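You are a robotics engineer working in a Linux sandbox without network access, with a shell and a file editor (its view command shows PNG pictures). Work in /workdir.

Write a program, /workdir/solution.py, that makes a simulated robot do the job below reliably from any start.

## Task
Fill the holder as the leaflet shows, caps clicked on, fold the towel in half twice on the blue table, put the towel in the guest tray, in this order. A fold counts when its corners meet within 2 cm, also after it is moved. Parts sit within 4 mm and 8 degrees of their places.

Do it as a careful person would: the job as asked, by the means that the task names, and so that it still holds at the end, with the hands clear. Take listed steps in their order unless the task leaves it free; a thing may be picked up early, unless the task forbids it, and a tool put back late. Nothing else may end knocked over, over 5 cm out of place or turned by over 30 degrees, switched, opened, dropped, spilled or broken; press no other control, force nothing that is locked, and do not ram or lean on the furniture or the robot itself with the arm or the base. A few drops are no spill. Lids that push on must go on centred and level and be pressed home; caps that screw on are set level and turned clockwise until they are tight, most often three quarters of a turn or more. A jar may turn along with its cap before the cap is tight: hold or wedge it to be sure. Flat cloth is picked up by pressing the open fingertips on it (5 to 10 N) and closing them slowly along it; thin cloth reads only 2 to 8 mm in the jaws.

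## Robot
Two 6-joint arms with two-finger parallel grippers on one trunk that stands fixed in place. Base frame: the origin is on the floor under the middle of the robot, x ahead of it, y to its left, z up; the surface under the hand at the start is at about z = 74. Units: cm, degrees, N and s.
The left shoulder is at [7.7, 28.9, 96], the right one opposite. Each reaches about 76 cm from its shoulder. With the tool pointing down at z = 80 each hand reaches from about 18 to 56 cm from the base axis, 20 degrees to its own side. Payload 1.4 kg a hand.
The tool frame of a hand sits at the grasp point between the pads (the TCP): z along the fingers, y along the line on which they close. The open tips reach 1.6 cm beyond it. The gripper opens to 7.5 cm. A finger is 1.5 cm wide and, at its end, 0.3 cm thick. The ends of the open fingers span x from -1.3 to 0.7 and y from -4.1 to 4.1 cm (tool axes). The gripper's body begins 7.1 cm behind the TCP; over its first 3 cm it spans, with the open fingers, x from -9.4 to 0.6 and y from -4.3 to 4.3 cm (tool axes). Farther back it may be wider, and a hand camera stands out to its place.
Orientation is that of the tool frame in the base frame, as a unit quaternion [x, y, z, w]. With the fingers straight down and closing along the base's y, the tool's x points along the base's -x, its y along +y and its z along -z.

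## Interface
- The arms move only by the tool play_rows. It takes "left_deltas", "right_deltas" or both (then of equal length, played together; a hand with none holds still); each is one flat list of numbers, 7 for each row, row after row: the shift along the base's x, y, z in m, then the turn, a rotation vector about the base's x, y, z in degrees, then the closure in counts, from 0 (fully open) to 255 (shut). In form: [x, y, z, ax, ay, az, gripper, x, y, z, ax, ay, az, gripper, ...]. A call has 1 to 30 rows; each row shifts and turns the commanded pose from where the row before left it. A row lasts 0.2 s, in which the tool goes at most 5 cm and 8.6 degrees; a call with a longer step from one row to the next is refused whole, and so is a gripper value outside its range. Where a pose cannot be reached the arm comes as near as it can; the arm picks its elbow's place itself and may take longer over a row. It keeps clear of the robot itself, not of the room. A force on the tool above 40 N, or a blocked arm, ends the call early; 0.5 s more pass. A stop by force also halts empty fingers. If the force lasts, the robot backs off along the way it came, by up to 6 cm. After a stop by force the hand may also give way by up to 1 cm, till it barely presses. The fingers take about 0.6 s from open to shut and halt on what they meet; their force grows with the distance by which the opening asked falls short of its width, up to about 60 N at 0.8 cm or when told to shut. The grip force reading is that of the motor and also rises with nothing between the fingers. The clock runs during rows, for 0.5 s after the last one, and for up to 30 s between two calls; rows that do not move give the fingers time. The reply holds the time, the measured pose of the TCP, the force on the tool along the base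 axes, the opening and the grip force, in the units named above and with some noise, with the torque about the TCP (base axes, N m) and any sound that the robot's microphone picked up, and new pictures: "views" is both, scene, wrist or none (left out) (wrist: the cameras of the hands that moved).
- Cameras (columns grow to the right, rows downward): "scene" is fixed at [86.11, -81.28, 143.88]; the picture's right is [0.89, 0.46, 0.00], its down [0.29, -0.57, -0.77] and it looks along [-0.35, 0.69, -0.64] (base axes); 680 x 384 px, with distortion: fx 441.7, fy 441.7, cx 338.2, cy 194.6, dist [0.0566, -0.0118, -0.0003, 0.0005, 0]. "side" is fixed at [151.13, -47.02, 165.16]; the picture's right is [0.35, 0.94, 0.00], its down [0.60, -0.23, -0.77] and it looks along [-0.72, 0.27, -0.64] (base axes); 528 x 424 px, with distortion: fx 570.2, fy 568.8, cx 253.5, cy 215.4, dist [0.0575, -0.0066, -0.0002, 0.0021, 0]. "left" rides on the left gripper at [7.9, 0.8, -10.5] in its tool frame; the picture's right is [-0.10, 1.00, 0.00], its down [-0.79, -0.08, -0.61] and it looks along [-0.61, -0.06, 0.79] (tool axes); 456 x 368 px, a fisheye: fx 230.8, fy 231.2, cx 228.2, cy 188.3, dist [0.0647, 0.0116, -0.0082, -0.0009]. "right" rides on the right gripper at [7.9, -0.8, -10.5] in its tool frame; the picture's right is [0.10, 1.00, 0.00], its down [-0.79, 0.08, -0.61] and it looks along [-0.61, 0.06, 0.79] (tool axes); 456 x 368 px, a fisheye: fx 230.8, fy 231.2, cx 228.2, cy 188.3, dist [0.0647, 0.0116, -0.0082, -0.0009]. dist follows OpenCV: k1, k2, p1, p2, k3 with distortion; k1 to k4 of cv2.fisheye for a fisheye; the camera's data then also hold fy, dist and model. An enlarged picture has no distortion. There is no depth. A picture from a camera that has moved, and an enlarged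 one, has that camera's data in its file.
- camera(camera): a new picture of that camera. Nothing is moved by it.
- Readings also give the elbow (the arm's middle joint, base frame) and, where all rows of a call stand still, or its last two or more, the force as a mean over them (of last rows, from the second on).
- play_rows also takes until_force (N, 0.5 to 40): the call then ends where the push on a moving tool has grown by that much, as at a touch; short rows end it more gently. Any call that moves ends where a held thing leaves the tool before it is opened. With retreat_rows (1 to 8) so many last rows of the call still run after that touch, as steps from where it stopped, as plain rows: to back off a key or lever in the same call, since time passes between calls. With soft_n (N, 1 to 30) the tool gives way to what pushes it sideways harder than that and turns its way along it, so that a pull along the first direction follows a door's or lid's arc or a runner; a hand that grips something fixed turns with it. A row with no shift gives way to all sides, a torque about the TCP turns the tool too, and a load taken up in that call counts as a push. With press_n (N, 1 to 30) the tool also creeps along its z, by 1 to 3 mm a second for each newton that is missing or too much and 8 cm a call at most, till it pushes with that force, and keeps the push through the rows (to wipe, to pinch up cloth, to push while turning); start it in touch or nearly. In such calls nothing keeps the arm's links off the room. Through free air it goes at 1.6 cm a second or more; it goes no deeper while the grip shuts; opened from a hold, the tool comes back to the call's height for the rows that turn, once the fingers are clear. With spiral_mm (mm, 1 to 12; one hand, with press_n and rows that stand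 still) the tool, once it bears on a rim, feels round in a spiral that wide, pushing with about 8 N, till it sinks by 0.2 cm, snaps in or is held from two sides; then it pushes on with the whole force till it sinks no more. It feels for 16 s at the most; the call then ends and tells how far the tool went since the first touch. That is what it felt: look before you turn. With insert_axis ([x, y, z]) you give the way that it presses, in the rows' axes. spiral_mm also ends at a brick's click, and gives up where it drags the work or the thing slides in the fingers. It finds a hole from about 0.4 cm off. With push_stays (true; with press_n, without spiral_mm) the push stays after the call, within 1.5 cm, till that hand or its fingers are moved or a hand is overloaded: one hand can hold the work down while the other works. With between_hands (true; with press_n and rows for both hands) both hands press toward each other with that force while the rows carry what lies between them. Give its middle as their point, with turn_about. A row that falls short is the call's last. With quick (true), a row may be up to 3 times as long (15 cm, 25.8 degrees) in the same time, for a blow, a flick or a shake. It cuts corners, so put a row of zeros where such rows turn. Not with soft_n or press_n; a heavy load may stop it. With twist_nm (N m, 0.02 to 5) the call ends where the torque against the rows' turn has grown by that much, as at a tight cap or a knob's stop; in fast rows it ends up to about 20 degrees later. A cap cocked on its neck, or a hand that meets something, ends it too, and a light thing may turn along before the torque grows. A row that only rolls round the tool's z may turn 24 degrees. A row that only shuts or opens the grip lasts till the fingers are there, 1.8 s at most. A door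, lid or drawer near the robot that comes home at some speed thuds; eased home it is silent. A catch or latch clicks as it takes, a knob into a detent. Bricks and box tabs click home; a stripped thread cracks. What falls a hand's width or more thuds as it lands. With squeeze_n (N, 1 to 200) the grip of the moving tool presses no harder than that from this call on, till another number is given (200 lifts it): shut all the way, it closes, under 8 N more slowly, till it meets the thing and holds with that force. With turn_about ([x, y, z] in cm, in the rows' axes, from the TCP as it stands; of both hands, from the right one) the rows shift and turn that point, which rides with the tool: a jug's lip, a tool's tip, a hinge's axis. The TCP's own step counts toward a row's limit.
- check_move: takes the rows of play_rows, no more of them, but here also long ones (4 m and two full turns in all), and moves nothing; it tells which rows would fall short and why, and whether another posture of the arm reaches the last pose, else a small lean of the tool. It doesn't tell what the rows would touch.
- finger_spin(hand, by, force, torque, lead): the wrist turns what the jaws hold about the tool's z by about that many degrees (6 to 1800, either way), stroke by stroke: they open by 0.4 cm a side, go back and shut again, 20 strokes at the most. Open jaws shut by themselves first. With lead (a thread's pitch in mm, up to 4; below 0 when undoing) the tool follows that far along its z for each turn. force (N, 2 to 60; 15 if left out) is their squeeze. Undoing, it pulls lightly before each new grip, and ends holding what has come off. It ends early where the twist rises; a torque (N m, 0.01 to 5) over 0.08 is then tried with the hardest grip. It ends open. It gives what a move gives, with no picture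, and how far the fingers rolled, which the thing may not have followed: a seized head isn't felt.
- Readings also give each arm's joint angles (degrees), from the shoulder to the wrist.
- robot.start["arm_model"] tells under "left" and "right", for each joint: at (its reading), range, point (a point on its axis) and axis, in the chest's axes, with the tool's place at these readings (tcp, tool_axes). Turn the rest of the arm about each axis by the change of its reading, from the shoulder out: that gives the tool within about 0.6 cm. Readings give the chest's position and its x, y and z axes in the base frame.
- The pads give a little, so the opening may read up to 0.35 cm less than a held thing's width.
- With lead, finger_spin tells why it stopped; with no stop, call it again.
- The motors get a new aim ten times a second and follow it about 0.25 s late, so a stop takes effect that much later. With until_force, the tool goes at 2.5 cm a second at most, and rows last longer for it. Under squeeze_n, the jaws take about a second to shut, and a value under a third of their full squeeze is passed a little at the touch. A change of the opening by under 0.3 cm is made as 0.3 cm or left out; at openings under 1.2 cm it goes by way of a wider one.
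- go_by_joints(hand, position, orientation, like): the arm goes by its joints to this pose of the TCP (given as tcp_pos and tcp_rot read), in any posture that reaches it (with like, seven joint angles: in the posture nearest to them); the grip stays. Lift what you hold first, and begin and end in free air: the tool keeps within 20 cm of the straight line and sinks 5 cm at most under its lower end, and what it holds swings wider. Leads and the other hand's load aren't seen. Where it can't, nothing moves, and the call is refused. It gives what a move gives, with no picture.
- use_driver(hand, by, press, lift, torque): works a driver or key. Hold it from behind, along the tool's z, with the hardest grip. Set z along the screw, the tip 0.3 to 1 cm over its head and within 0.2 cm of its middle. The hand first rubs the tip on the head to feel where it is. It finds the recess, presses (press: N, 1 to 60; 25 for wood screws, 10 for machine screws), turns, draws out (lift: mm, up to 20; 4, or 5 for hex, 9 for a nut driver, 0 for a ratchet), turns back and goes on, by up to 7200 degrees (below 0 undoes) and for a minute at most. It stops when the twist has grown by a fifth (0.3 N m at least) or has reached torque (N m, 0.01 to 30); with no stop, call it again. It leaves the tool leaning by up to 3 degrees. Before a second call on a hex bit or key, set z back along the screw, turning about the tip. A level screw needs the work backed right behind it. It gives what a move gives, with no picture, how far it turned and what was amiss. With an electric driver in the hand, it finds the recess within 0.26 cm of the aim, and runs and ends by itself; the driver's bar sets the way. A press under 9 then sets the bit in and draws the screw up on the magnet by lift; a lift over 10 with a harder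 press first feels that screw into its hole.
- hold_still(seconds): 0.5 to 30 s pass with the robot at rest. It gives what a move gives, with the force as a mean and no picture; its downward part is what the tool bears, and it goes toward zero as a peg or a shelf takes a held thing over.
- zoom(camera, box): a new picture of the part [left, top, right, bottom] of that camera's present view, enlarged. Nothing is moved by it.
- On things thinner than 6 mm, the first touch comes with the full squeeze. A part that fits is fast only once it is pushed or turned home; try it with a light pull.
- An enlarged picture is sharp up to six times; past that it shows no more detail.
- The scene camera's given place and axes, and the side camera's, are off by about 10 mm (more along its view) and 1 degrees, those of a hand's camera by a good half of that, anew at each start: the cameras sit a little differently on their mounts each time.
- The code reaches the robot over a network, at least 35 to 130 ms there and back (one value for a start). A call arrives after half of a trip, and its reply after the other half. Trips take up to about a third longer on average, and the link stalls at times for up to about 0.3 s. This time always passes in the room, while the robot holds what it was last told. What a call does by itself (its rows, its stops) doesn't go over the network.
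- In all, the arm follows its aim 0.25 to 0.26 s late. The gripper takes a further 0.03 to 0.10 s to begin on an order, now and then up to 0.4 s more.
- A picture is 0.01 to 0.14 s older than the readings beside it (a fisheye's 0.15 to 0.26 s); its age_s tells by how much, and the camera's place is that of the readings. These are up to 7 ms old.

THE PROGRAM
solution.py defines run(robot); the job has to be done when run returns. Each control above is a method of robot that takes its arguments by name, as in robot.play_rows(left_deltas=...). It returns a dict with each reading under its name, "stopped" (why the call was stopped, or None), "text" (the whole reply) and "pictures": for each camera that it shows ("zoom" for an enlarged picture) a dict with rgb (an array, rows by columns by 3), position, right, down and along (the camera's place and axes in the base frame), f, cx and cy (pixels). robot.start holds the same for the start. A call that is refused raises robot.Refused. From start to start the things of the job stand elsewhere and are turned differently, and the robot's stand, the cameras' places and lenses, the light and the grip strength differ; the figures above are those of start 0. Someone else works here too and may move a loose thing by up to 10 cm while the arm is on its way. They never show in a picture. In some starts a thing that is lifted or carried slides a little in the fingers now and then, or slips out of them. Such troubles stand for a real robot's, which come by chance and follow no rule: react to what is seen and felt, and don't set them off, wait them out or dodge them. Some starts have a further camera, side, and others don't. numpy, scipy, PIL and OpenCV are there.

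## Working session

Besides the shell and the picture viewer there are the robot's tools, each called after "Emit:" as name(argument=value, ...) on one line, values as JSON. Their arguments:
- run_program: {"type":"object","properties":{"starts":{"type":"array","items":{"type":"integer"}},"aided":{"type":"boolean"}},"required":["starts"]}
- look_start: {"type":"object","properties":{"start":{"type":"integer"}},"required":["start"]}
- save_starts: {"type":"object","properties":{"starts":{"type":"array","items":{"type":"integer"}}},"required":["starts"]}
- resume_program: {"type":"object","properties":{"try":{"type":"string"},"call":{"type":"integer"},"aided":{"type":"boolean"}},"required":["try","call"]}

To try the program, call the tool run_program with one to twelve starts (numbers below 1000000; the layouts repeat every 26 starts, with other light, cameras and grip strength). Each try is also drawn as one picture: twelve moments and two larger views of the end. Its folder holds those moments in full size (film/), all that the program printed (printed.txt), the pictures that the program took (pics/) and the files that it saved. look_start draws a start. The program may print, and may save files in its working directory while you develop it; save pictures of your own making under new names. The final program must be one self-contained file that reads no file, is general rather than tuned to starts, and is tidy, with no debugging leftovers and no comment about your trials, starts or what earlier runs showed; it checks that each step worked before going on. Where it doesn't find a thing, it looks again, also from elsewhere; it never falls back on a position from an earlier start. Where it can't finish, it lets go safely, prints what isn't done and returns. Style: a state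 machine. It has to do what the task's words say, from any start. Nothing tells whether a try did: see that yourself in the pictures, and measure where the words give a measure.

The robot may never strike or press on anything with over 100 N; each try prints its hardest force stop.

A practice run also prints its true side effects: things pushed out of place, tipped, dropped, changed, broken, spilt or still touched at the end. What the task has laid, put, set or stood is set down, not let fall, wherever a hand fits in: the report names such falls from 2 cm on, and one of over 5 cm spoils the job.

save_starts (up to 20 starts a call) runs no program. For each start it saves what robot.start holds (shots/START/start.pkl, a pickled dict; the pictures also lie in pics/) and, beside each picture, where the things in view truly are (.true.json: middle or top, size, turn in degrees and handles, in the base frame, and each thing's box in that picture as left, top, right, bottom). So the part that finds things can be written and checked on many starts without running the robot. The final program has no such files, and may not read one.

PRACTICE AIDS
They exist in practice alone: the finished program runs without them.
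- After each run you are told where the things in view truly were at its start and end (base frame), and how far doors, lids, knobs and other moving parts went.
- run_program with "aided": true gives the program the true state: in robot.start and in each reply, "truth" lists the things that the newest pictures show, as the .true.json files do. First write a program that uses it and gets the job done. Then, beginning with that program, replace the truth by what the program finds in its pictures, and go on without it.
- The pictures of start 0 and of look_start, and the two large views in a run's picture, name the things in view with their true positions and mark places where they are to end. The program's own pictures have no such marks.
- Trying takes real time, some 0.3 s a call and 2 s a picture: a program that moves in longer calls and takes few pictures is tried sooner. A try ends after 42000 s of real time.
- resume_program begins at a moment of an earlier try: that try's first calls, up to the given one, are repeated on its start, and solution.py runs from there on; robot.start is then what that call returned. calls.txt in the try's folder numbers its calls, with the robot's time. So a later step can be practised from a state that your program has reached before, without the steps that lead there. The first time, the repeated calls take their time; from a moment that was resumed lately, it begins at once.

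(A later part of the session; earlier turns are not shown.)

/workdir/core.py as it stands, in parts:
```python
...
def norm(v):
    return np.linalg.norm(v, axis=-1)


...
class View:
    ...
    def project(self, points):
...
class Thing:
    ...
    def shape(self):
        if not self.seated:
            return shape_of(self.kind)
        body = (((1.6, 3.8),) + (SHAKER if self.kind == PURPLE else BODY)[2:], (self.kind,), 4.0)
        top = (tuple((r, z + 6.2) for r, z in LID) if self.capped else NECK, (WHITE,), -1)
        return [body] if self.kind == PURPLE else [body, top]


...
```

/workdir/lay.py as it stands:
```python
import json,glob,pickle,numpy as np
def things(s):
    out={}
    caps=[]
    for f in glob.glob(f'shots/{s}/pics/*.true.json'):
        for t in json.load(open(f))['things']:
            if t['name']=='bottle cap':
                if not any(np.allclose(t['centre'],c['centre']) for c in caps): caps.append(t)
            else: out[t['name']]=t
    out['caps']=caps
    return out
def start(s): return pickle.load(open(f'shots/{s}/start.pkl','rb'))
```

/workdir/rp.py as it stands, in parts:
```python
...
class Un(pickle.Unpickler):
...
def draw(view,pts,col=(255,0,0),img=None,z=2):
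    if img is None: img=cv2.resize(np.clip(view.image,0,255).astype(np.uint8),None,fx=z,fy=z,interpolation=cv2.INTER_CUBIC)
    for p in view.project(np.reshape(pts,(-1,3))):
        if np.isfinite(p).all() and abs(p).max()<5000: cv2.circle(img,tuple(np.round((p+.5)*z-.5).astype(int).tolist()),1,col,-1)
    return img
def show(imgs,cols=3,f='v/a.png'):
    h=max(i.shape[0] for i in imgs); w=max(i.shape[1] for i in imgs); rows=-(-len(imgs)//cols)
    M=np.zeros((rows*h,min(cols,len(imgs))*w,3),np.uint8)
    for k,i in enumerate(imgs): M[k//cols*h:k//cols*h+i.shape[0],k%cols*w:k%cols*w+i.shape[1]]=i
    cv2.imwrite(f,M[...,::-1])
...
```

```bash
cd /workdir && cat rp.py cs.py vw.py; ls runs/057_start84/snap | grep look; cat src/e_arm.py
```

```text
"""offline replay helpers"""
import pickle,glob,os,sys
import core
from core import *
import lay
np.set_printoptions(precision=2,suppress=True,linewidth=200,legacy='1.25')
class Un(pickle.Unpickler):
    def find_class(self,m,n): return getattr(core,n) if hasattr(core,n) and 'numpy' not in m and m!='builtins' else super().find_class(m,n)
def snap(run,n): return Un(open(f'runs/{run}/snap/{n:03d}.pkl','rb')).load()[0]
def calls(run):
    C=pickle.load(open(f'runs/{run}/calls.pkl','rb'))
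    n0=int(open(f'runs/{run}/log.txt').read().split('call ')[1].split()[0])
    return {n0+i+1:c for i,c in enumerate(C)}
def picture(run,C,n):
    (cam,p),=C[n][2]['pictures'].items(); p=dict(p); p['rgb']=cv2.imread(f'runs/{run}/my/{n:03d}_{cam}.png')[...,::-1].copy(); return cam,p
def start(run):
    f=f'runs/{run}/start.pkl'
    return pickle.load(open(f,'rb')) if os.path.exists(f) else lay.start(int(run.split('start')[1]))
class Fake:
    class Refused(Exception): pass
    def __init__(s,run): s.start=start(run)
def draw(view,pts,col=(255,0,0),img=None,z=2):
    if img is None: img=cv2.resize(np.clip(view.image,0,255).astype(np.uint8),None,fx=z,fy=z,interpolation=cv2.INTER_CUBIC)
    for p in view.project(np.reshape(pts,(-1,3))):
        if np.isfinite(p).all() and abs(p).max()<5000: cv2.circle(img,tuple(np.round((p+.5)*z-.5).astype(int).tolist()),1,col,-1)
    return img
def show(imgs,cols=3,f='v/a.png'):
    h=max(i.shape[0] for i in imgs); w=max(i.shape[1] for i in imgs); rows=-(-len(imgs)//cols)
    M=np.zeros((rows*h,min(cols,len(imgs))*w,3),np.uint8)
    for k,i in enumerate(imgs): M[k//cols*h:k//cols*h+i.shape[0],k%cols*w:k%cols*w+i.shape[1]]=i
    cv2.imwrite(f,M[...,::-1])
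COL=np.array([(0,200,0),(255,128,0),(0,0,255),(255,100,170),(150,60,220),(255,255,255),(70,100,140),(230,200,30),(120,70,30),(150,150,150),(0,0,0),(60,0,0)],np.uint8)
def survey_views(run,job,last=30):
    S=start(run); C=calls(run); cal=job.scene.calibration; cnt={}; out=[]
    for cam,p in list(S['pictures'].items())+[picture(run,C,n) for n in C if n<=last and C[n][0]=='camera']:
        v=View(p,job.scene.blues.get(cam)); v.camera=cam; v.shot=cnt[cam]=cnt.get(cam,-1)+1; cal.aim(v); out.append(v)
    return out
def top(v,c,z,r=24,cell=.2):
    ax=np.arange(-r,r,cell); P=grid(ax+c[0],ax+c[1],[z]).reshape(len(ax),len(ax),3)[::-1,::-1]
    return v.sample(v.image,v.project(P)).astype(np.uint8).copy(),COL[v.label_at(P)]
"""close-ups of corner looks: cs.py pattern RUN..."""
from rp import *
ims=[]
for run in sys.argv[2:]:
    C=calls(run)
    for l in open(f'runs/{run}/log.txt'):
        if l[0].isdigit() and ' camera ' in l and 'look_at_corner' in l and st in sys.argv[1]:
            n=int(l.split()[0]); cam,p=picture(run,C,n); im=cv2.resize(p['rgb'][100:300,110:350],None,fx=2,fy=2,interpolation=cv2.INTER_CUBIC)
            cv2.putText(im,'%s:%d'%(run[-2:],n),(3,16),0,.55,(255,255,255),2); ims.append(im)
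        if l.startswith('=='): st=l.split()[1]
show(ims,4)
import sys,glob
from mont import *
cols=int(sys.argv[1]); sc=float(sys.argv[2]); f=[x for a in sys.argv[3:] for x in sorted(glob.glob(a))]
ims=[]
for x in f:
    i=cv2.imread(x)[...,::-1].copy(); cv2.putText(i,x.split('/')[-1][:-4],(3,16),0,.55,(255,255,0),2); ims.append(i)
save('v/a.png',mont(ims,cols,sc)); print(len(f))
look442.pkl
look443.pkl
look465.pkl
# ---------------------------------------------------------------------------------------------
# Arms: shapes, routes and moves in true (calibrated) poses
# ---------------------------------------------------------------------------------------------

FULL_OPENING = 7.5
CEILING = TABLE_Z + 8.8
ROW_UNITS = np.array([100, 100, 100, 1, 1, 1])
# Degrees by which each joint's command must turn to take up the play that friction leaves.
PLAY = np.array([0.35, 0.7, 0.7, 0.7, 0.6, 0.6])


def hand_balls(opening, side):
    """Balls (x, y, z, radius in tool axes) that fill the fingers, the gripper's body and the camera."""
    balls = [(8.6, 0.75 * side, -12, 1.6)] + [(x, 0, -12.2, 0.8) for x in (0, 2, 4, 6)]
    balls += [(-4.4, 0, z, 3.0) for z in (-11, -14, -17)]
    balls += [(x, y, -7.9, 1.4) for x in (-8.4, -5.8, -3.2, -0.7) for y in (-2.8, 0, 2.8)]
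    for z, back in ((1.3, -0.5), (0.4, -1.4), (-0.7, -2.3), (-2, -3.2), (-3.6, -4.6), (-5.4, -8.6)):
        radius = max(0.3, 0.17 + 0.13 * (1.6 - z))
        for x in np.linspace(0.65 - radius, back + radius, int((0.65 - back) / 1.6) + 2):
            balls += [(x, sign * (opening / 2 + radius), z, radius) for sign in (-1, 1)]
    return np.array(balls, float)


def closure_for(opening):
    return 255 * (1 - opening / FULL_OPENING)


def eased(count):
    """Shares of a way for so many rows, gentle at both ends."""
    share = np.arange(count + 1) / count
    return share + 0.6 * share * (1 - share) * (2 * share - 1)


class Link:
    """The connection to the robot, with its newest readings."""

    def __init__(self, robot):
        self.robot = robot
        self.readings = dict(robot.start)
        self.snaps = 0

    def call(self, control, **arguments):
        try:
            reply = getattr(self.robot, control)(**arguments)
        except self.robot.Refused as refusal:
            raise Trouble(f'{control} was refused: {refusal}') from refusal
        self.readings.update(reply)
        self.snaps += 'snap' in str(reply.get('heard'))
        return reply

    def play(self, rows, **options):
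        """Plays rows for one arm or both; gives the reply of the last call."""
        count = max(len(part) for part in rows.values())
        for start in range(0, count, 30):
            deltas = {f'{arm.hand}_deltas': [float(value) for value in np.ravel(part[start:start + 30])]
                      for arm, part in rows.items()}
            reply = self.call('play_rows', **deltas, **options)
            for arm, part in rows.items():
                arm.follow(np.array(part[start:start + 30], float), reply['stopped'] or '', 'press_n' in options)
            if reply['stopped']:
                break
        return reply


class Arm:
    def __init__(self, hand, link, scene):
        self.hand, self.link, self.scene = hand, link, scene
        self.calibration = scene.calibration
        self.linkage = self.calibration.linkages[hand]
        self.closure = 0.0
        self.drift = np.eye(4)
        self.command, self.lag, self.sense = self.read_pose, np.zeros(6), np.ones(6)
        self.load = self.grasp = self.other = None

    def reading(self, name):
        return self.link.readings[f'{self.hand}_{name}']

    @property
    def angles(self):
        return self.linkage.angles(self.reading('joint angles'))

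    @property
    def gap(self):
        return self.reading('finger_gap')

    @property
    def read_pose(self):
        pose = shift(self.reading('tcp_pos'))
        pose[:3, :3] = Rotation.from_quat(self.reading('tcp_rot')).as_matrix()
        return pose

    @property
    def pose(self):
        """Where the tool truly is."""
        error = self.calibration.true_links(self.hand, self.angles)[6] @ inverse(self.linkage.tool(self.angles))
        return self.drift @ error @ self.read_pose

    def follow(self, rows, stopped, pressed):
        """Keeps track of the commanded pose and closure through rows that have been played."""
        way = [self.command]
        for row in rows:
            way += [stepped(way[-1], row[:6] * ROW_UNITS * share) for share in (0.25, 0.5, 0.75, 1)]
        self.command, self.closure = way[-1], rows[-1, 6]
        if "row's line" in stopped:
            self.command = min(way, key=lambda pose: norm(place(pose) - place(self.read_pose)))
        elif stopped or pressed:
            self.command = self.read_pose

    def catch_up(self):
        """In free air the tool rests near its command; where it does not, the command was misjudged."""
        step = difference(self.command, self.read_pose)
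        astray = norm(step[:3]) > 0.9 or norm(step[3:]) > 3
        if astray:
            self.command = self.read_pose
        return astray

    def heading_to(self, point):
        return azimuth(point - self.linkage.base)

    def reach(self, poses):
        """Joint readings for true poses, and the slack that they leave."""
        return self.calibration.angles_for(self.hand, inverse(self.drift) @ poses)

    def balls(self, angles, opening, loaded=True, as_read=False):
        """Centres and radii of balls that fill the forearm, the hand and its load."""
        links = self.linkage.links(angles) if as_read else self.drift @ self.calibration.true_links(self.hand, angles)
        parts = [(2, np.array([[x, 0, 5, 3.8] for x in (0, 8, 16, 24)], float)),
                 (3, np.array([[0, 0, 0, 4], [5, 0, -7.4, 3.2]])), (6, hand_balls(opening, self.linkage.side))]
        if loaded and self.load is not None:
            heights = (0.85,) if self.load.kind == CAP else (1.2, 3.5, 5.8)
            parts.append((6, np.c_[carry(self.grasp, np.outer(heights, UP)), np.full(len(heights), 1.7)]))
        centres = np.concatenate([carry(links[..., link, :, :], balls[:, :3]) for link, balls in parts], -2)
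        return centres, np.concatenate([balls[:, 3] for _, balls in parts])

    def body_room(self, angles, opening, guard=0.9):
        """Clearance from the robot's body, truly and as the robot's own guard reckons it."""
        centres, radii = self.balls(angles, opening)
        guarded = body_gap(self.balls(angles, opening, as_read=True)[0]) - guard
        return (np.minimum(body_gap(centres), guarded) - radii).min(-1)

    def room(self, angles):
        """Clearance in transit: above all loose things, and away from the leaflet and the robot."""
        centres, radii = self.balls(angles, self.gap)
        theirs, their_radii = self.other.balls(self.other.angles, self.other.gap)
        theirs, their_radii = theirs[their_radii > 1.3], their_radii[their_radii > 1.3]
        gap = np.minimum(centres[..., 2] - CEILING, self.scene.gap(centres, self.scene.things) - 1)
        gap = np.minimum(gap, (norm(centres[..., None, :] - theirs) - their_radii).min(-1) - 2)
        return np.minimum((gap - radii).min(-1), self.body_room(angles, self.gap))

    def route(self, goal):
        """Joint waypoints from here to the goal angles that keep clear of everything."""
        start, shares = self.angles, np.linspace(0, 1, 13)[:, None]
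        needed = min(0.8, *(self.room(np.array([start, goal])) - 0.4))
        if self.room(start + (goal - start) * shares).min() >= needed:
            return [start, goal]
        middle = self.calibration.true_links(self.hand, (start + goal) / 2)[6]
        heading, vias = self.heading_to(place(middle)), []
        for out, up, tilt in grid([0, -8, 8, -16, 16], [0, 4, 8, 14, 20], [0, 15, 35]):
            via, slack = self.reach(stepped(middle, np.r_[level(heading) * out + UP * up, level(heading - 90) * tilt]))
            if slack > 1:
                vias.append(via)
        for via in sorted(vias, key=lambda via: norm(via - start) + norm(via - goal)):
            if self.room(np.r_[start + (via - start) * shares, via + (goal - via) * shares]).min() >= needed:
                return [start, via, goal]
        raise Trouble(f'the {self.hand} arm has no free route')

    def rows(self, read_poses, opening=None):
        """Rows that lead through these poses (as read); the fingers go to the opening on the way."""
        steps = difference(read_poses[:-1], read_poses[1:]) / ROW_UNITS
        closure = self.closure if opening is None else closure_for(opening)
        return np.c_[steps, np.full(len(steps), closure)]

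    @staticmethod
    def row_count(read_poses, speed):
        """How many rows a finely sampled way needs at this speed (cm a row)."""
        steps = difference(read_poses[:-1], read_poses[1:])
        longest = np.maximum(norm(steps[:, :3]) / min(speed, 4.6), norm(steps[:, 3:]) / 8).max()
        return int(np.ceil(1.32 * longest * len(steps) + 1e-6))

    def play(self, rows, **options):
        """Plays rows; a stop that was not asked for is trouble."""
        reply = self.link.play({self: rows}, **options)
        stopped = reply['stopped'] or ''
        if stopped and ('left the tool' in stopped or 'until_force' not in options):
            raise Trouble(f'the {self.hand} arm stopped: {stopped}')
        return reply

    def travel(self, goal, opening=None):
        """Goes through free air to a pose above the loose things."""
        self.drift = np.eye(4)
        angles, slack = self.reach(goal)
        if slack < -1:
            raise Trouble(f'the {self.hand} arm cannot reach that pose')
        self.lag = np.zeros(6)
        self.catch_up()
        self.pass_through(np.array(self.route(angles)), opening)
        if self.catch_up():
            self.line(goal)

    def pass_through(self, waypoints, opening):
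        way = np.r_[0, np.cumsum(norm(np.diff(waypoints, axis=0)) + 1e-6)]
        ahead = difference(self.linkage.tool(waypoints[0]), self.command)

        def poses(shares):
            angles = np.stack([np.interp(shares * way[-1], way, joint) for joint in waypoints.T], -1)
            return np.array([stepped(pose, ahead * (1 - share)) for pose, share in zip(self.linkage.tool(angles), shares)])

        self.play(self.rows(poses(eased(self.row_count(poses(np.linspace(0, 1, 41)), 4.6))), opening))

    def aim_for(self, goal):
        """The joint angles to command for a true pose, given the lag that friction was seen to leave."""
        angles, slack = self.reach(goal)
        if np.min(slack) < -4:
            raise Trouble(f'the {self.hand} arm cannot reach that pose')
        return angles + self.lag

    def leg(self, start, end, speed):
        return between(start, end, eased(self.row_count(np.array([start, end]), speed)))[1:]

    def line_rows(self, goal, speed=2.5, opening=None):
        poses = self.leg(self.command, self.linkage.tool(self.aim_for(goal)), speed)
        return self.rows(np.concatenate([[self.command], poses]), opening)

    def line(self, goal, speed=2.5, opening=None, **options):
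        return self.play(self.line_rows(goal, speed, opening), **options)

    def pass_by(self, goals):
        """Goes through true poses that lie close together, one to a row."""
        return self.play(self.rows(np.concatenate([[self.command], self.linkage.tool(self.aim_for(np.array(goals)))])))

    def approach(self, goal, speed=2.0):
        """Comes down to a pose with each joint turning its usual way at the end, so that its lag repeats."""
        now, angles = self.linkage.solve(self.command)[0], self.aim_for(goal)
        if not self.lag.any():
            self.sense = np.sign(angles - self.aim_for(raised(goal, 1.0)))
            self.sense[[0, 4, 5]] = 1, -1, 1
        via, end = self.linkage.tool(np.array([angles - self.sense * np.maximum(self.sense * (angles - now), PLAY), angles]))
        self.play(self.rows(np.concatenate([[self.command], self.leg(self.command, via, 2), [via], self.leg(via, end, speed)])))
        if norm(self.miss(goal)) > 1.6:
            raise Trouble(f'something holds the {self.hand} arm back')
        self.lag = angles - self.reach(self.pose)[0]

    def miss(self, goal):
        return place(self.pose) - place(goal)

    def push(self, start, point, forces):
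        """From the command `start`, at which it just touches, the tool bears down on a point with these forces."""
        angles = self.linkage.solve(start)[0]
        strain = self.linkage.strain(angles, carry(start @ inverse(self.pose), point), -UP)
        count = self.row_count(self.linkage.tool(angles + np.outer(np.linspace(*forces, 5), strain)), 1.2)
        poses = self.linkage.tool(angles + np.outer(np.linspace(*forces, count + 1), strain))
        return self.play(self.rows(np.concatenate([[self.command], poses[1:]])))

    def grip(self, opening, rows=1, **options):
        closures = np.linspace(self.closure, closure_for(opening), rows + 1)[1:]
        return self.play(np.c_[np.zeros((rows, 6)), closures], **options)

    def lifted(self, pose, opening, loaded=True):
        """The pose straight above this one at which hand and load are over the loose things."""
        balls = hand_balls(opening, self.linkage.side)
        lowest = (carry(pose, balls[:, :3])[..., 2] - balls[:, 3]).min(-1)
        if loaded and self.load is not None:
            lowest = np.minimum(lowest, place(pose @ self.grasp)[..., 2] - 0.5)
        return raised(pose, np.maximum(CEILING + 1.0 - lowest, 0))

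    def rise(self, speed=2.5):
        """Straight up out of the work, as far as needed and as far as the arm can."""
        pose = self.pose
        way = between(pose, self.lifted(pose, self.gap), np.linspace(0, 1, 11))
        way = way[:max(1, np.argmin(np.r_[self.reach(way)[1] > -2, False]))]
        if norm(place(way[-1]) - place(pose)) > 0.5:
            self.line(way[-1], speed)

    def park(self):
        side = self.linkage.side
        home = tool_pose([20, 50 * side, 100], 55 * side, 15)
        if norm(place(self.pose) - place(home)) > 4:
            self.rise()
            self.travel(home)

    def look(self):
        """Takes a picture with the hand's camera and lets the scene take it in."""
        picture = self.link.call('camera', camera=self.hand)['pictures'][self.hand]
        return self.take_in(picture)

    def take_in(self, picture):
        calibration = self.calibration
        view = self.scene.view(self.hand, picture, self.angles)
        self.drift = np.eye(4)
        if self.gap > FULL_OPENING - 0.05:
            calibration.add_fingertips(view, self.read_pose)
        covers = [] if self.load is None else hulls_of(view, shape_of(self.load.kind), self.pose @ self.grasp)
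        view.seen = self.scene.observe(view, covers)
        calibration.aim(view)
        drift = twist(calibration.values[calibration.blocks[self.hand][calibration.DRIFT]])
        self.drift = view.pose @ drift @ inverse(view.pose)
        return view
```

```bash
cd /workdir && cat > lk.py <<'E'
"""after-release looks with the true corners: lk.py name RUN..."""
from rp import *
ims=[]
for a in sys.argv[2:]:
  for f in sorted(glob.glob(f'runs/{a}*/snap/look*.pkl')):
    name,c,v,tc=Un(open(f,'rb')).load()
    if name not in sys.argv[1]: continue
    p=v.project(c.point); z=3; im=draw(v,tc[norm(tc-c.point)<8],z=z)
    x,y=(p*z).astype(int); x=np.clip(x,190,im.shape[1]-190); y=np.clip(y,200,im.shape[0]-100); im=im[y-200:y+100,x-190:x+190].copy()
    cv2.putText(im,f.split('/')[1][9:]+':'+f[-7:-4],(3,16),0,.55,(255,255,255),2); ims.append(im)
show(ims,4); print(len(ims))
E
python lk.py fold_across 057
```

```text
8
```

View /workdir/v/a.png

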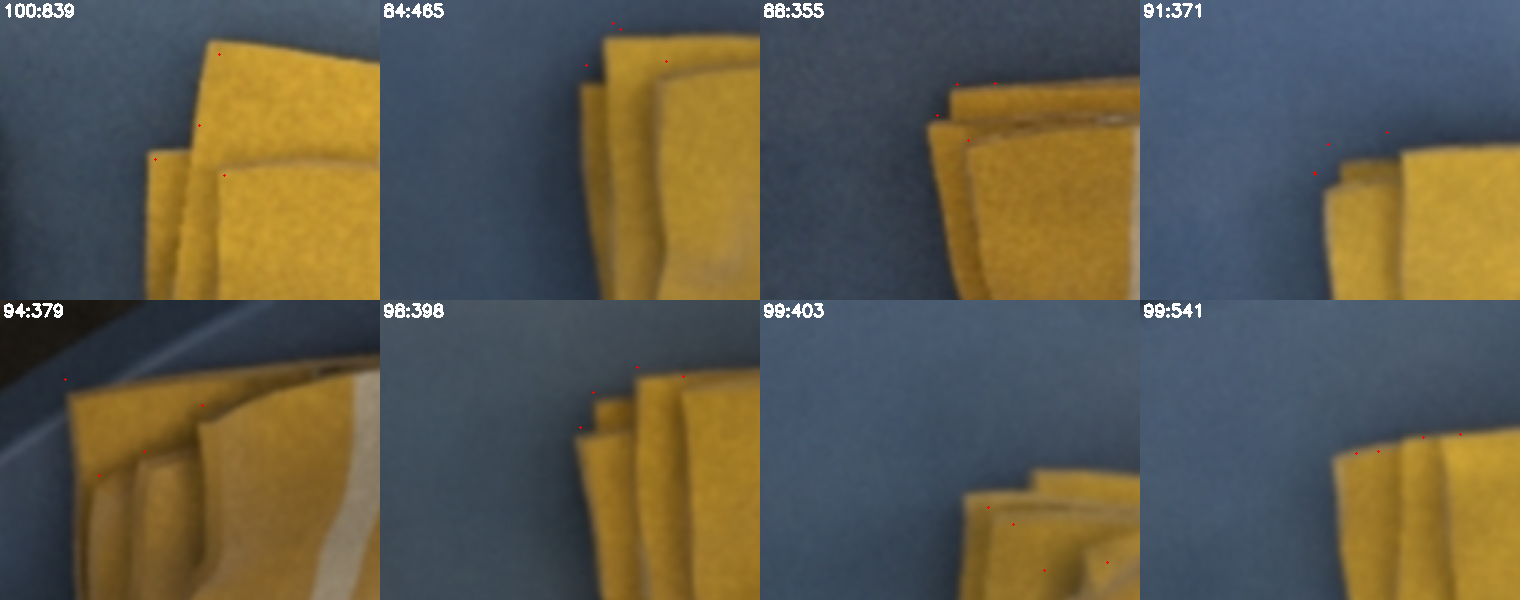

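```bash
cd /workdir && cat lg tl; grep -vE "^[0-9]+ t[0-9]+ " runs/057_start81/log.txt | grep -v approach | cut -c1-230 | sed -n 1,200p | grep -vE "^== (choose|recover)" | head -120
```

```text
#!/bin/bash
r=$(ls -d /workdir/runs/${1}_* | tail -1); [ -d /workdir/runs/$1 ] && r=/workdir/runs/$1
grep -v "approach\|park\|look\|path\|zoom\|travel\|camera\|rise\|^  File\|\^\^" $r/log.txt | sed "s/{'press_n': \([0-9]*\)[^}]*}/P\1/; s/_run_code>//; s/main>//" | cut -c1-${2:-200}
#!/usr/bin/env python3
"""compact towel log: tl RUN [from] [to]"""
import sys,re,glob
a=[int(x) for x in sys.argv[2:]]+[0,9999][len(sys.argv)-2:]
for r in sorted(glob.glob('/workdir/runs/%s*/log.txt'%sys.argv[1]) if '_' not in sys.argv[1] else ['/workdir/runs/%s/log.txt'%sys.argv[1]]):
    print('\n###',r.split('/')[3],end=''); n=0; on=False
    for l in open(r):
        if l[0].isdigit(): n=int(l.split()[0])
        if '== inspect' in l or '== shift_towel' in l or '## view' in l: on=True
        if not a[0]<=n<=a[1] or not (on or 'Error' in l): continue
        l=re.sub(r' +',' ',l.strip()).replace('left','L').replace('right','R').replace("'",'').replace(', ',',')
        if '## view' in l: print('\n%d'%n,'A'+l.split()[3],'open',l.split('open ')[1].split()[0],end=' ')
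        elif '## tips' in l: print('['+' '.join(('%s'%c if float(d)<2 else 'x')+'*'*(float(s)>.68 and float(f)>.25 and float(w)>.6) for c,d,s,f,w in re.findall(r'\((c\d):([\d.]+),([-\d.]+),([\d.]+),([-\d.]+)',l))+']',end=' ')
        elif '## released' in l:
            d=[float(x) for x in re.search(r'd03,12 (\S+) (\S+) 01,23 (\S+) (\S+) 02,13 (\S+) (\S+)',l).groups()]
            if max(d[:2])<5: print('| REL',d[:2] if d[2]>10 else d,end=' ')
        elif 'pinch ##' in l: w=l.split(); print('|',w[2]+w[4],w[7],w[9],end=' ')
        elif '##' in l: print('|',l.replace('## ','').replace('look_at_corner','look').replace('score ','').replace('[ ','[').replace('. ',' '),end=' ')
        elif 'TROUBLE' in l or 'Error' in l: print('|',l[:70],end=' ')
print()
== survey call 0 real 0
3 camera right survey>look_at>look
5 camera right survey>look_at>look
7 camera right survey>look_at>look
9 camera right survey>look_at>look
11 camera right survey>look_at>look
13 camera right survey>look_at>look
16 camera left survey>look_at>look
18 camera left survey>look_at>look
20 camera left survey>look_at>look
22 camera left survey>look_at>look
24 camera left survey>look_at>look
26 camera left survey>look_at>look
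   things [(1, [77.0, 19.0], 6.1), (0, [52.1, 18.3], 2.3), (3, [63.3, 14.4], 3.8), (4, [52.8, 7.7], 4.8), (5, [52.8, 39.3], 0.9), (5, [54.5, 23.8], 1.7), (5, [47.1, 11.1], 3.1), (2, [32.5, 12.1], 1.0), (5, [46.0, 26.9], 1.5)]
== search call 26 real 58
28 camera left look_with_either>look_at>look
   things [(1, [76.8, 18.8], 6.1), (0, [52.0, 18.1], 2.3), (3, [63.2, 14.2], 3.8), (4, [52.6, 7.5], 5.6), (5, [52.7, 39.1], 0.9), (5, [54.4, 23.6], 1.7), (5, [47.0, 10.8], 3.9), (2, [32.4, 11.7], 1.8), (5, [46.0, 26.7], 1.5)]
   way talc right slant 30.0 [38.77  0.  ] [11.67  0.  ] cost 6.1 final True at [52.64  7.46 74.  ] to [ 63.04 -18.22  74.8 ]
== pick call 28 real 62
31 camera right pick>pick_up>look
33 camera right pick>pick_up>look
   TROUBLE the talc is not as it was seen before
== search call 34 real 79
38 camera left look_with_either>look_at>look
   things [(1, [76.7, 18.7], 6.9), (0, [51.9, 18.0], 3.1), (3, [63.1, 14.1], 4.6), (5, [54.3, 23.5], 2.5), (5, [46.9, 10.7], 4.7), (2, [32.3, 11.5], 1.8), (4, [52.6, 9.7], 1.1), (5, [44.6, 25.0], 1.3), (4, [52.4, 7.4], 0.7), (5, [
== search call 38 real 89
40 camera left look_with_either>look_at>look
   things [(1, [76.7, 18.7], 7.7), (0, [51.8, 17.9], 3.9), (3, [63.0, 14.1], 5.4), (5, [54.3, 23.5], 3.3), (5, [46.9, 10.7], 5.5), (2, [32.2, 11.5], 1.8), (4, [52.4, 9.5], 1.1), (5, [44.6, 24.9], 1.3), (4, [52.4, 7.4], 1.5), (5, [
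   way talc right slant 65.0 [23.84  0.  ] [41.56  0.  ] cost 10.9 final True at [52.45  7.4  74.  ] to [ 62.97 -18.35  74.8 ]
== pick call 40 real 93
43 camera right pick>pick_up>look
45 camera right pick>pick_up>look
   TROUBLE the talc is not as it was seen before
== search call 46 real 108
50 camera left look_with_either>look_at>look
   things [(1, [76.6, 18.5], 8.5), (0, [51.7, 17.7], 5.5), (3, [63.0, 13.8], 6.2), (5, [54.1, 23.2], 4.1), (5, [46.8, 10.5], 6.3), (2, [32.2, 11.2], 1.8), (4, [53.0, 9.4], 1.1), (5, [45.0, 24.8], 2.1), (5, [52.4, 38.8], 3.2), (5, 
== search call 50 real 118
52 camera left look_with_either>look_at>look
   things [(1, [76.6, 18.5], 9.3), (0, [51.7, 17.6], 6.3), (3, [62.9, 13.8], 7.0), (5, [54.1, 23.2], 4.9), (5, [46.7, 10.4], 7.1), (2, [32.2, 11.1], 1.8), (5, [45.0, 25.5], 2.9), (5, [52.3, 38.7], 4.0), (5, [45.5, 26.2], 2.2), (5,
   way talc right slant 30.0 [38.56  0.  ] [11.31  0.  ] cost 6.0 final True at [52.35  6.94 74.  ] to [ 62.96 -18.61  74.8 ]
== pick call 52 real 123
55 camera right pick>pick_up>look
57 camera right pick>pick_up>look
   TROUBLE the talc is not as it was seen before
== search call 58 real 139
62 camera left look_with_either>look_at>look
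   things [(1, [76.7, 18.7], 9.3), (0, [51.7, 17.7], 7.1), (3, [63.0, 13.9], 7.8), (5, [54.1, 23.3], 5.7), (5, [46.8, 10.5], 8.7), (2, [32.2, 11.3], 1.8), (5, [45.4, 26.3], 5.3), (5, [45.5, 26.3], 3.8), (5, [101.7, 2.1], 1.0), (4,
== search call 62 real 148
64 camera left look_with_either>look_at>look
   things [(1, [76.7, 18.7], 9.3), (0, [51.7, 17.7], 7.9), (3, [63.0, 13.9], 8.6), (5, [54.1, 23.4], 6.5), (5, [46.8, 10.4], 9.5), (2, [32.2, 11.3], 1.8), (5, [45.4, 26.2], 5.3), (5, [45.5, 26.3], 3.8), (5, [101.8, 1.9], 1.8), (4,
   way talc right slant 30.0 [38.61  0.  ] [11.44  0.  ] cost 6.1 final True at [52.43  7.08 74.  ] to [ 63.11 -18.44  74.8 ]
== pick call 64 real 153
67 camera right pick>pick_up>look
69 camera right pick>pick_up>look
   TROUBLE the talc is not as it was seen before
== search call 70 real 169
74 camera left look_with_either>look_at>look
   things [(1, [76.7, 18.7], 10.1), (0, [51.8, 17.7], 8.7), (3, [63.0, 13.9], 9.4), (5, [54.1, 23.4], 6.5), (5, [46.4, 11.8], 10.3), (2, [32.3, 11.3], 2.6), (5, [44.9, 25.8], 6.9), (5, [45.5, 26.3], 4.6), (5, [101.9, 1.8], 3.4), (
== search call 74 real 178
76 camera left look_with_either>look_at>look
   things [(1, [76.7, 18.6], 10.9), (0, [51.8, 17.7], 8.7), (3, [63.0, 13.9], 10.2), (5, [54.1, 23.3], 6.5), (5, [46.4, 11.8], 10.3), (2, [32.3, 11.4], 2.6), (5, [45.0, 25.8], 6.9), (5, [45.5, 26.3], 4.6), (5, [101.8, 1.7], 4.2), 
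   way talc right slant 30.0 [38.63  0.  ] [11.44  0.  ] cost 5.8 final True at [52.5   7.15 74.  ] to [ 63.11 -18.44  74.8 ]
== pick call 76 real 183
79 camera right pick>pick_up>look
81 camera right pick>pick_up>look
   TROUBLE the talc is not as it was seen before
== search call 82 real 199
86 camera left look_with_either>look_at>look
   things [(1, [76.8, 18.7], 11.7), (3, [63.1, 14.0], 11.0), (5, [54.3, 23.5], 7.3), (5, [46.4, 12.1], 11.9), (2, [32.5, 11.6], 3.4), (5, [45.1, 25.9], 8.5), (5, [45.7, 26.5], 4.6), (5, [101.8, 1.7], 4.2), (5, [50.9, 35.9], 2.8), 
== search call 86 real 210
88 camera left look_with_either>look_at>look
   things [(1, [76.8, 18.7], 12.5), (3, [63.1, 14.0], 11.8), (5, [54.3, 23.5], 7.3), (5, [46.4, 12.0], 11.9), (2, [32.5, 11.5], 3.4), (5, [45.1, 25.9], 8.5), (5, [45.7, 26.5], 4.6), (5, [101.9, 1.7], 5.0), (5, [50.9, 35.9], 2.8), 
   way talc right slant 30.0 [38.59  0.  ] [11.51  0.  ] cost 5.7 final True at [52.66  7.24 74.  ] to [ 63.23 -18.34  74.8 ]
== pick call 88 real 215
91 camera right pick>pick_up>look
93 camera right pick>pick_up>look
   TROUBLE the talc is not as it was seen before
== search call 94 real 231
98 camera left look_with_either>look_at>look
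   things [(1, [76.7, 18.5], 13.3), (3, [63.0, 13.8], 12.6), (5, [54.1, 23.3], 8.1), (5, [46.5, 11.9], 13.5), (2, [32.3, 11.4], 3.4), (5, [45.1, 25.9], 10.9), (5, [45.5, 26.3], 4.6), (5, [101.7, 1.5], 5.0), (5, [52.1, 38.2], 5.2),
== search call 98 real 240
100 camera left look_with_either>look_at>look
   things [(1, [76.6, 18.5], 14.1), (3, [62.9, 13.8], 13.4), (5, [54.1, 23.3], 8.9), (5, [46.5, 11.8], 13.5), (2, [32.2, 11.3], 3.4), (5, [45.0, 25.7], 11.7), (5, [45.4, 26.3], 4.6), (5, [101.5, 1.5], 5.0), (5, [52.3, 38.6], 6.0),
   way talc right slant 30.0 [38.66  0.  ] [11.35  0.  ] cost 5.5 final True at [52.4   7.11 74.  ] to [ 62.93 -18.58  74.8 ]
== pick call 100 real 245
103 camera right pick>pick_up>look
105 camera right pick>pick_up>look
107 camera right pick>pick_up>look
111 camera right pick_up>check_load>look
      check_load [2.09 0.   3.64] foot [52.32  6.86 83.15] [('talc shaker', [51.4, 6.7, 86.8], 13)]
== put call 111 real 268
113 camera right bring>check_load>look
      check_load [2.09 0.   3.64] foot [ 62.19 -18.56  83.98] [('talc shaker', [62.6, -18.6, 87.9], 13)]
115 camera right seat_bottle>fit_in>look
125 camera right fit_in>check_load>look
      check_load [2.09 0.   3.64] foot [ 60.75 -17.59  83.43] [('talc shaker', [61.3, -17.5, 87.0], 14)]
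127 camera right seat_bottle>fit_in>look
137 camera right fit_in>check_load>look
      check_load [2.09 0.   3.64] foot [ 60.9  -17.24  83.65] [('talc shaker', [61.5, -17.2, 87.2], 14)]
139 camera right seat_bottle>fit_in>look
149 camera right fit_in>check_load>look
      check_load [2.09 0.   3.64] foot [ 60.78 -17.83  83.41] [('talc shaker', [61.4, -17.7, 86.9], 13)]
   TROUBLE the talc does not go into its place
== replan call 150 real 431
151 camera right replan>check_load>look
      check_load [2.09 0.   3.64] foot [ 60.47 -17.96  83.82] [('talc shaker', [61.3, -17.8, 87.5], 14)]
== put call 151 real 434
153 camera right bring>check_load>look
      check_load [2.09 0.   3.64] foot [ 60.93 -17.79  83.83] [('talc shaker', [61.6, -17.7, 87.3], 13)]
155 camera right seat_bottle>fit_in>look
165 camera right fit_in>check_load>look
      check_load [2.09 0.   3.64] foot [ 60.81 -17.62  83.38] [('talc shaker', [61.5, -17.6, 86.9], 13)]
167 camera right seat_bottle>fit_in>look
177 camera right fit_in>check_load>look
      check_load [2.09 0.   3.64] foot [ 60.75 -17.33  83.55] [('talc shaker', [61.4, -17.4, 86.9], 14)]
179 camera right seat_bottle>fit_in>look
189 camera right fit_in>check_load>look
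      check_load [2.09 0.   3.64] foot [ 60.96 -17.97  83.44] [('talc shaker', [61.7, -18.0, 86.9], 14)]
   TROUBLE the talc does not go into its place
== replan call 190 real 605
```

```bash
cd /workdir && cat src/f_holder.py
```

```text
# ---------------------------------------------------------------------------------------------
# Looking round, and carrying bottles and caps
# ---------------------------------------------------------------------------------------------

# The fingers' slant against a thing's own axis, and their tilt in the room that the table allows.
SLANTS = (-135, -90, -46, -40, -32, -22, -12, 0, 10, 20, 30, 38, 45, 50, 52.5, 54.5, 60, 65, 90, 135)
TILT_RANGE = (-46, 65)
SWIVELS = np.arange(-105, 106, 15)
CAMERA_ON_TOOL = np.array([7.9, 0, -10.5])
FREE_SIGHT = np.array([-0.26, 0, 0.965])
CAP_SEAT = 6.2
# Where the load is first set on a rim, along and across the hand's heading: a soft wrist slides it ahead.
STARTS = ((-0.22, 0, 0), (-0.22, 0.3, 0), (-0.22, -0.3, 0))


def in_sight(poses, target):
    """Whether the hand's camera sees the target past the robot's body."""
    return body_gap(np.linspace(place(poses @ shift(CAMERA_ON_TOOL)), target, 16, axis=-2)).min(-1) > 0.5


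def viewpoints(arm, target, distances=(22, 28, 35)):
    """Free poses, with their joint angles, from which the hand's camera sees the target past the fingers."""
    swivel, tilt, roll, distance = grid([-70, -35, 0, 35, 70], [-30, -15, 0, 20, 40], [-45, 0, 45], distances).T
    poses = tool_pose(target, arm.heading_to(target) + swivel, tilt, roll)
    poses = poses @ shift(-CAMERA_ON_TOOL - np.outer(distance, FREE_SIGHT))
    angles, slack = arm.reach(poses)
    poses, angles = poses[slack > 4], angles[slack > 4]
    free = (arm.room(angles) > 1.5) & in_sight(poses, target)
    return poses[free], angles[free]


def look_at(arm, target, distances=(22, 28, 35), novelty=1.0, steep=0.0):
    """Looks at a point from a posture that is near at hand yet unlike the earlier ones."""
    poses, angles = viewpoints(arm, target, distances)
    earlier = np.array([shot[1] for shot in arm.calibration.shots[arm.hand]])
    news = norm((angles[:, None] - earlier) * (1.5, 1.5, 1.5, 1, 1, 0.6)).min(1)
    slant = np.degrees(np.arccos(unit(place(poses @ shift(CAMERA_ON_TOOL)) - target)[:, 2]))
    for index in np.argsort(0.3 * norm(angles - arm.angles) - novelty * np.minimum(news, 70) + steep * slant)[:3]:
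        try:
            arm.route(angles[index])
        except Trouble:
            continue
        arm.travel(poses[index], FULL_OPENING if arm.load is None else None)
        return arm.look()
    return None


def look_with_either(arms, target, novelty, steep=0.0):
    """A picture of a point by the hand that is better placed for it, or none."""
    for arm in sorted(arms, key=lambda arm: abs(norm(target[:2] - arm.linkage.base[:2]) - 25)):
        if len(viewpoints(arm, target)[0]) or norm(place(arm.other.pose) - target) < 35:
            arm.other.park()
            arm.rise()
            view = look_at(arm, target, (28, 34, 40) if steep else (22, 28, 35), novelty, steep)
            if view:
                return [view]
    return []


def grasp_on(kind, slant):
    """The tool's pose in a thing's axes: a bottle is held by its far end, a cap with the very tips."""
    flip = 180.0 * (abs(slant) > 90)
    slant = wrap(slant - flip)
    sine, cosine = np.sin(np.radians(slant)), np.cos(np.radians(slant))
    if kind == CAP:
        height, back = 0.4 + 0.65 * abs(sine) + 1.6 * cosine, 0.9 * sine
    else:
        height, back = np.where(abs(slant) > 47, 4.9, 4.3), 0.55 * sine
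    middle = middle_of(kind)
    return shift(middle) @ turn(1, flip) @ tool_pose(np.stack([-back, 0 * back, height], -1) - middle, 0, slant)


def stances(arm, foot, attitude, heading=None):
    """Headings and attitudes under which a thing can be gripped; a thing yet to be laid points away."""
    around = arm.heading_to(foot) + SWIVELS
    if attitude != 90:
        return grid(np.r_[around, 0, 90 * arm.linkage.side], [attitude])
    if heading is None:
        return np.r_[grid(around[abs(SWIVELS) < 80], [90]), grid(around[abs(SWIVELS) > 100], [-90])]
    return np.array([[heading, 90], [heading + 180, -90]])


def grasp_options(arms, kind, foot, margin, skip, attitude=0, heading=None):
    """For each hand and slant, the cheapest stance in which the hand can come down on a thing here."""
    options = {}
    for arm in arms:
        choices = np.array([(slant, *stance) for slant in SLANTS for stance in stances(arm, foot, attitude, heading)
                            if TILT_RANGE[0] <= wrap(slant - stance[1]) <= TILT_RANGE[1]])
        slant, headings, attitudes = choices.T
        poses = resting(kind, foot, headings, attitudes) @ grasp_on(kind, slant)
        rise = CEILING + 1.5 - foot[2] if foot[2] < CEILING - 3 else 4.5
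        angles, slack = arm.reach(raised(poses, np.linspace(0, 1, 5)[:, None] * rise))
        slack = np.minimum(slack[:3].min(0), slack.min(0) + 1.2)
        usable = np.flatnonzero(slack > 0.6)
        if not len(usable):
            continue
        opening = width_of(kind) + margin
        centres, radii = arm.balls(angles[:, usable], opening, loaded=False)
        things = np.minimum(arm.scene.gap(centres, skip), centres[..., 2] - TABLE_Z + 0.2 + 9 * (radii < 1.3)) - radii
        things = things.min((0, 2))
        body, least = (arm.body_room(angles[:, usable], opening, guard).min(0) for guard in (0.9, 0.2))
        towel = (arm.scene.heap_gap(centres[0]) - radii).min(-1)
        costs = (1.5 / np.clip(things, 0.1, 2.5) + 0.5 / np.clip(body, 0.1, 2) + 12 * np.clip(0.1 - body, 0, 1)
                 + 0.8 * np.clip(1 - towel, 0, 4)
                 + 6 / np.clip(slack[usable], 1, 12) + abs(wrap(slant - attitudes)[usable] - 5) / 25
                 + abs(wrap(headings[usable] - arm.heading_to(foot))) / 90
                 + 6 * ~in_sight(raised(poses[usable], 2.0), foot + UP))
        for index in np.argsort(-costs):
            if things[index] > 0.3 and least[index] > 0.1:
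                options[arm, slant[usable[index]]] = (costs[index], choices[usable[index], 1:])
    return options


class Carry:
    """One way to take a thing from where it rests to a target: hand, slant and both stances."""

    def __init__(self, thing, key, pick, target, put, final):
        self.thing, (self.arm, self.slant), self.target, self.final = thing, key, target, final
        self.cost, self.pick, self.put = pick[0] + put[0], pick[1], put[1]
        self.setbacks, self.snaps = 0, self.arm.link.snaps

    @property
    def snapped(self):
        return self.thing.kind == CAP and self.final and self.arm.link.snaps > self.snaps


def pick_options(arms, thing):
    scene = arms[0].scene
    return grasp_options(arms, thing.kind, scene.foot(thing), 2.4, [thing], thing.attitude, scene.heading(thing))


def cheapest_carry(thing, picks, target, puts, final=False):
    carries = [Carry(thing, key, picks[key], target, puts[key], final) for key in picks if key in puts]
    return min(carries, key=lambda way: way.cost, default=None)


def relay(arms, thing, picks, puts=None, attitude=0):
    """A carry to a free place on the table; with `puts`, one from which another grasp reaches the goal."""
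    scene = arms[0].scene
    spots = grid(np.arange(24, 66, 3), np.arange(-30, 60, 3), [TABLE_Z])
    room = np.minimum(scene.gap(spots + UP, [thing]), scene.heap_gap(spots + UP)) - 2.5 * (attitude == 90)
    free = (room > 3.5) & (scene.inset(spots) > 5)
    awkward = -2 * np.minimum(room, 7)
    for options in (picks, puts) if puts else (picks,):
        usual = [abs(norm(spots[:, :2] - arm.linkage.base[:2]) - (26 if attitude else 42 + 0.3 * slant))
                 for arm, slant in options if attitude or abs(slant) < 90]
        awkward = awkward + np.maximum(np.min(usual or [0], 0), 2 if attitude else 6)
    best, tried = None, []
    for target in spots[free][np.argsort(awkward[free])]:
        if all(norm(target - other) > 4 for other in tried):
            tried.append(target)
            there = grasp_options(arms, thing.kind, target, 2.4, [thing], attitude)
            way = cheapest_carry(thing, picks, target, there)
            onward = cheapest_carry(thing, there, None, puts) if puts else way
            if way and onward and (best is None or way.cost + onward.cost < best.cost):
                way.cost += onward.cost
                best = way
        if len(tried) >= (8 if best else 30):
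            break
    return best


def plan_carry(arms, thing, target, bottle):
    """The best next carry of a thing toward its target: straight there, or by way of the table."""
    picks, puts = pick_options(arms, thing), grasp_options(arms, thing.kind, target, 1.0, [thing, bottle])
    if not picks or not puts:
        return None
    way = cheapest_carry(thing, picks, target, puts, True)
    if way is None or way.cost > 14:
        other = relay(arms, thing, picks, puts)
        way = other if way is None or (other and other.cost < way.cost - 2) else way
    if way is None and thing.attitude:
        way = relay(arms, thing, picks) or relay(arms, thing, picks, puts, 90) or relay(arms, thing, picks, None, 90)
    return way


def pick_up(way):
    """Comes down on a thing, looking on the way, grips it and lifts it."""
    arm, thing, scene = way.arm, way.thing, way.arm.scene
    opening, planned = width_of(thing.kind) + 2.4, scene.foot(thing)
    lay, attitude = scene.heading(thing), thing.attitude
    nominal = grasp_on(thing.kind, way.slant)

    def grasp():
        turned = wrap(scene.heading(thing) - lay) * (attitude == 90)
        moved = norm(scene.foot(thing) - planned) > 1.5 or abs(turned) > 20 or thing.attitude != attitude
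        if moved or thing not in scene.things:
            raise Trouble(f'the {NAMES[thing.kind]} is not as it was seen before')
        return resting(thing.kind, scene.foot(thing), way.pick[0] + turned, way.pick[1]) @ nominal

    arm.other.park()
    views = [] if in_sight(raised(grasp(), 2.0), planned + UP) else [look_at(arm, planned, novelty=0)]
    arm.travel(arm.lifted(grasp(), opening), opening)
    views.append(arm.look())
    arm.approach(raised(grasp(), 3.5 if attitude == 90 else 2.0))
    views.append(arm.look())
    if not any(view and scene.shows(view, thing) for view in views):
        scene.lose(thing, planned)
    arm.approach(grasp(), 1.0)
    arm.look()
    if norm(arm.miss(grasp())) > 0.25:
        arm.line(grasp())
    arm.grip(0, squeeze_n=45 if thing.kind == CAP else 30)
    if abs(arm.gap - width_of(thing.kind) + 0.15) > 0.5:
        gap = arm.gap
        arm.grip(opening)
        scene.lose(thing, planned)
        raise Trouble(f'the fingers closed to {gap} cm on the {NAMES[thing.kind]}')
    error = difference(np.eye(4), inverse(arm.pose) @ grasp())
    arm.load, arm.grasp = thing, twist(error * (1, 0, 1, 0, 1, 0)) @ inverse(nominal)
    scene.things.remove(thing)
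    arm.rise()
    check_load(arm)


def check_load(arm):
    """Looks whether the held thing is still there and whether it has slid down between the fingers."""
    kind, view = arm.load.kind, arm.look()
    if arm.gap < width_of(kind) - 0.9:
        raise Trouble(f'the {NAMES[kind]} has left the fingers')
    held = arm.pose @ arm.grasp
    freedom = np.c_[[-UP, 0.02 * arm.pose[:3, 1]], np.zeros((2, 3))]
    fits = [fit_outline(view, shape_of(kind), raised(held, -slide), freedom, 0.5) for slide in (0, 0.6, 1.2)]
    pose, quality, spread = max(fits, key=lambda fit: np.linalg.eigvalsh(fit[2])[0])
    slide = held[2, 3] - pose[2, 3]
    plain_to_see = unit(view.eye - place(held))[2] < 0.9 and quality > 0.25 and np.linalg.eigvalsh(spread)[0] > 3
    if plain_to_see and 0.25 < abs(slide) < 1.5:
        arm.grasp = inverse(arm.pose) @ raised(held, -slide)


def let_go(arm, margin=1.0):
    arm.grip(width_of(arm.load.kind) + margin)
    arm.load = None


def load_foot(arm):
    return place(arm.pose @ arm.grasp)


def bring(way, target):
    """Carries the load over a target, which may change with each look. Gives the pose at an offset from it."""
    arm, planned = way.arm, target()

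    def over(offset):
        if norm(target() - planned) > 2:
            raise Trouble('the holder has been moved')
        return resting(arm.load.kind, target() + offset, *way.put) @ inverse(arm.grasp)

    arm.travel(arm.lifted(over(3.5 * UP), arm.gap))
    check_load(arm)
    return over


def set_down(way):
    arm, kind = way.arm, way.thing.kind
    over = bring(way, lambda: way.target)
    arm.approach(over(1.5 * UP))
    arm.line(over(-0.3 * UP), 0.5)
    middle = carry(arm.pose @ arm.grasp, middle_of(kind))
    thing = arm.scene.add(kind, middle, 1.3, 1.0, *way.put)
    thing.failures, thing.votes = way.thing.failures, 1
    let_go(arm, 2.4)
    arm.rise()
    arm.look()


def feel_round(way, pose_at, rim):
    """Bears lightly on the rim and feels round in a growing spiral. Tells whether the load has sunk in."""
    arm, heights = way.arm, []
    arm.line(pose_at(0 * UP), 0.4)
    for stroke in range(7):
        heights.append(load_foot(arm)[2] - rim)
        if way.snapped or heights[-1] < np.clip(max(heights) - 0.45, -0.65 + 0.1 * (stroke > 0), -0.38):
            return True
        turns = stroke + np.arange(1, 7) / 6
        spiral = level(180 - 270 * turns) * (1, 1.5, 0) * (0.3 + 0.12 * turns[:, None])
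        if stroke < 6:
            arm.pass_by([pose_at(offset) for offset in carry(turn(2, way.put[0]), spiral)])
    return False


def fit_in(way, target, depth):
    """Lowers the load into (or over) an opening of this depth. Gives the pose in which it would be home."""
    arm, over = way.arm, bring(way, target)
    for start in carry(turn(2, way.put[0]), STARTS) + depth * UP:
        arm.approach(over(start + 1.5 * UP))
        arm.look()
        arm.approach(over(start + 0.6 * UP), 0.7)
        sunk = feel_round(way, lambda offset: over(start + offset - 1.1 * UP), target()[2] + depth)
        arm.scene.renew_holder(sigma=0.15)
        if sunk:
            arm.line(over((depth - 1) * UP), 0.5)
            return over(0 * UP)
        arm.line(arm.lifted(over(start + 3 * UP), arm.gap))
        check_load(arm)
    raise Trouble(f'the {NAMES[arm.load.kind]} does not go into its place')


def seat_bottle(way):
    arm, scene, kind = way.arm, way.arm.scene, way.thing.kind
    arm.line(raised(fit_in(way, lambda: scene.hole(kind), HOLDER_TOP - SEAT_Z), -0.1), 0.5)
    scene.add(kind, scene.hole(kind), 2.0, 0.15).seated = True
    let_go(arm)
    arm.rise()
    arm.look()


def press_cap(way, bottle):
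    """Sets the cap over the neck and bears down on it, harder and harder, till it snaps."""
    arm, scene = way.arm, way.arm.scene
    fit_in(way, lambda: scene.foot(bottle) + CAP_SEAT * UP, 1.0)
    touching, foot, force = arm.read_pose, load_foot(arm), 0
    while force < 34 and not way.snapped and norm(load_foot(arm) - foot) < 0.5 + 0.065 * force:
        harder = force + (10 if force == 0 else 5)
        arm.push(touching, foot, (force, harder))
        force = harder
    if force:
        arm.push(touching, foot, (force, 0))
    scene.renew_holder()
    if not way.snapped:
        raise Trouble(f'the cap does not snap onto the {NAMES[bottle.kind]}')
    bottle.capped = True
    let_go(arm)
    arm.rise()
    arm.look()
```

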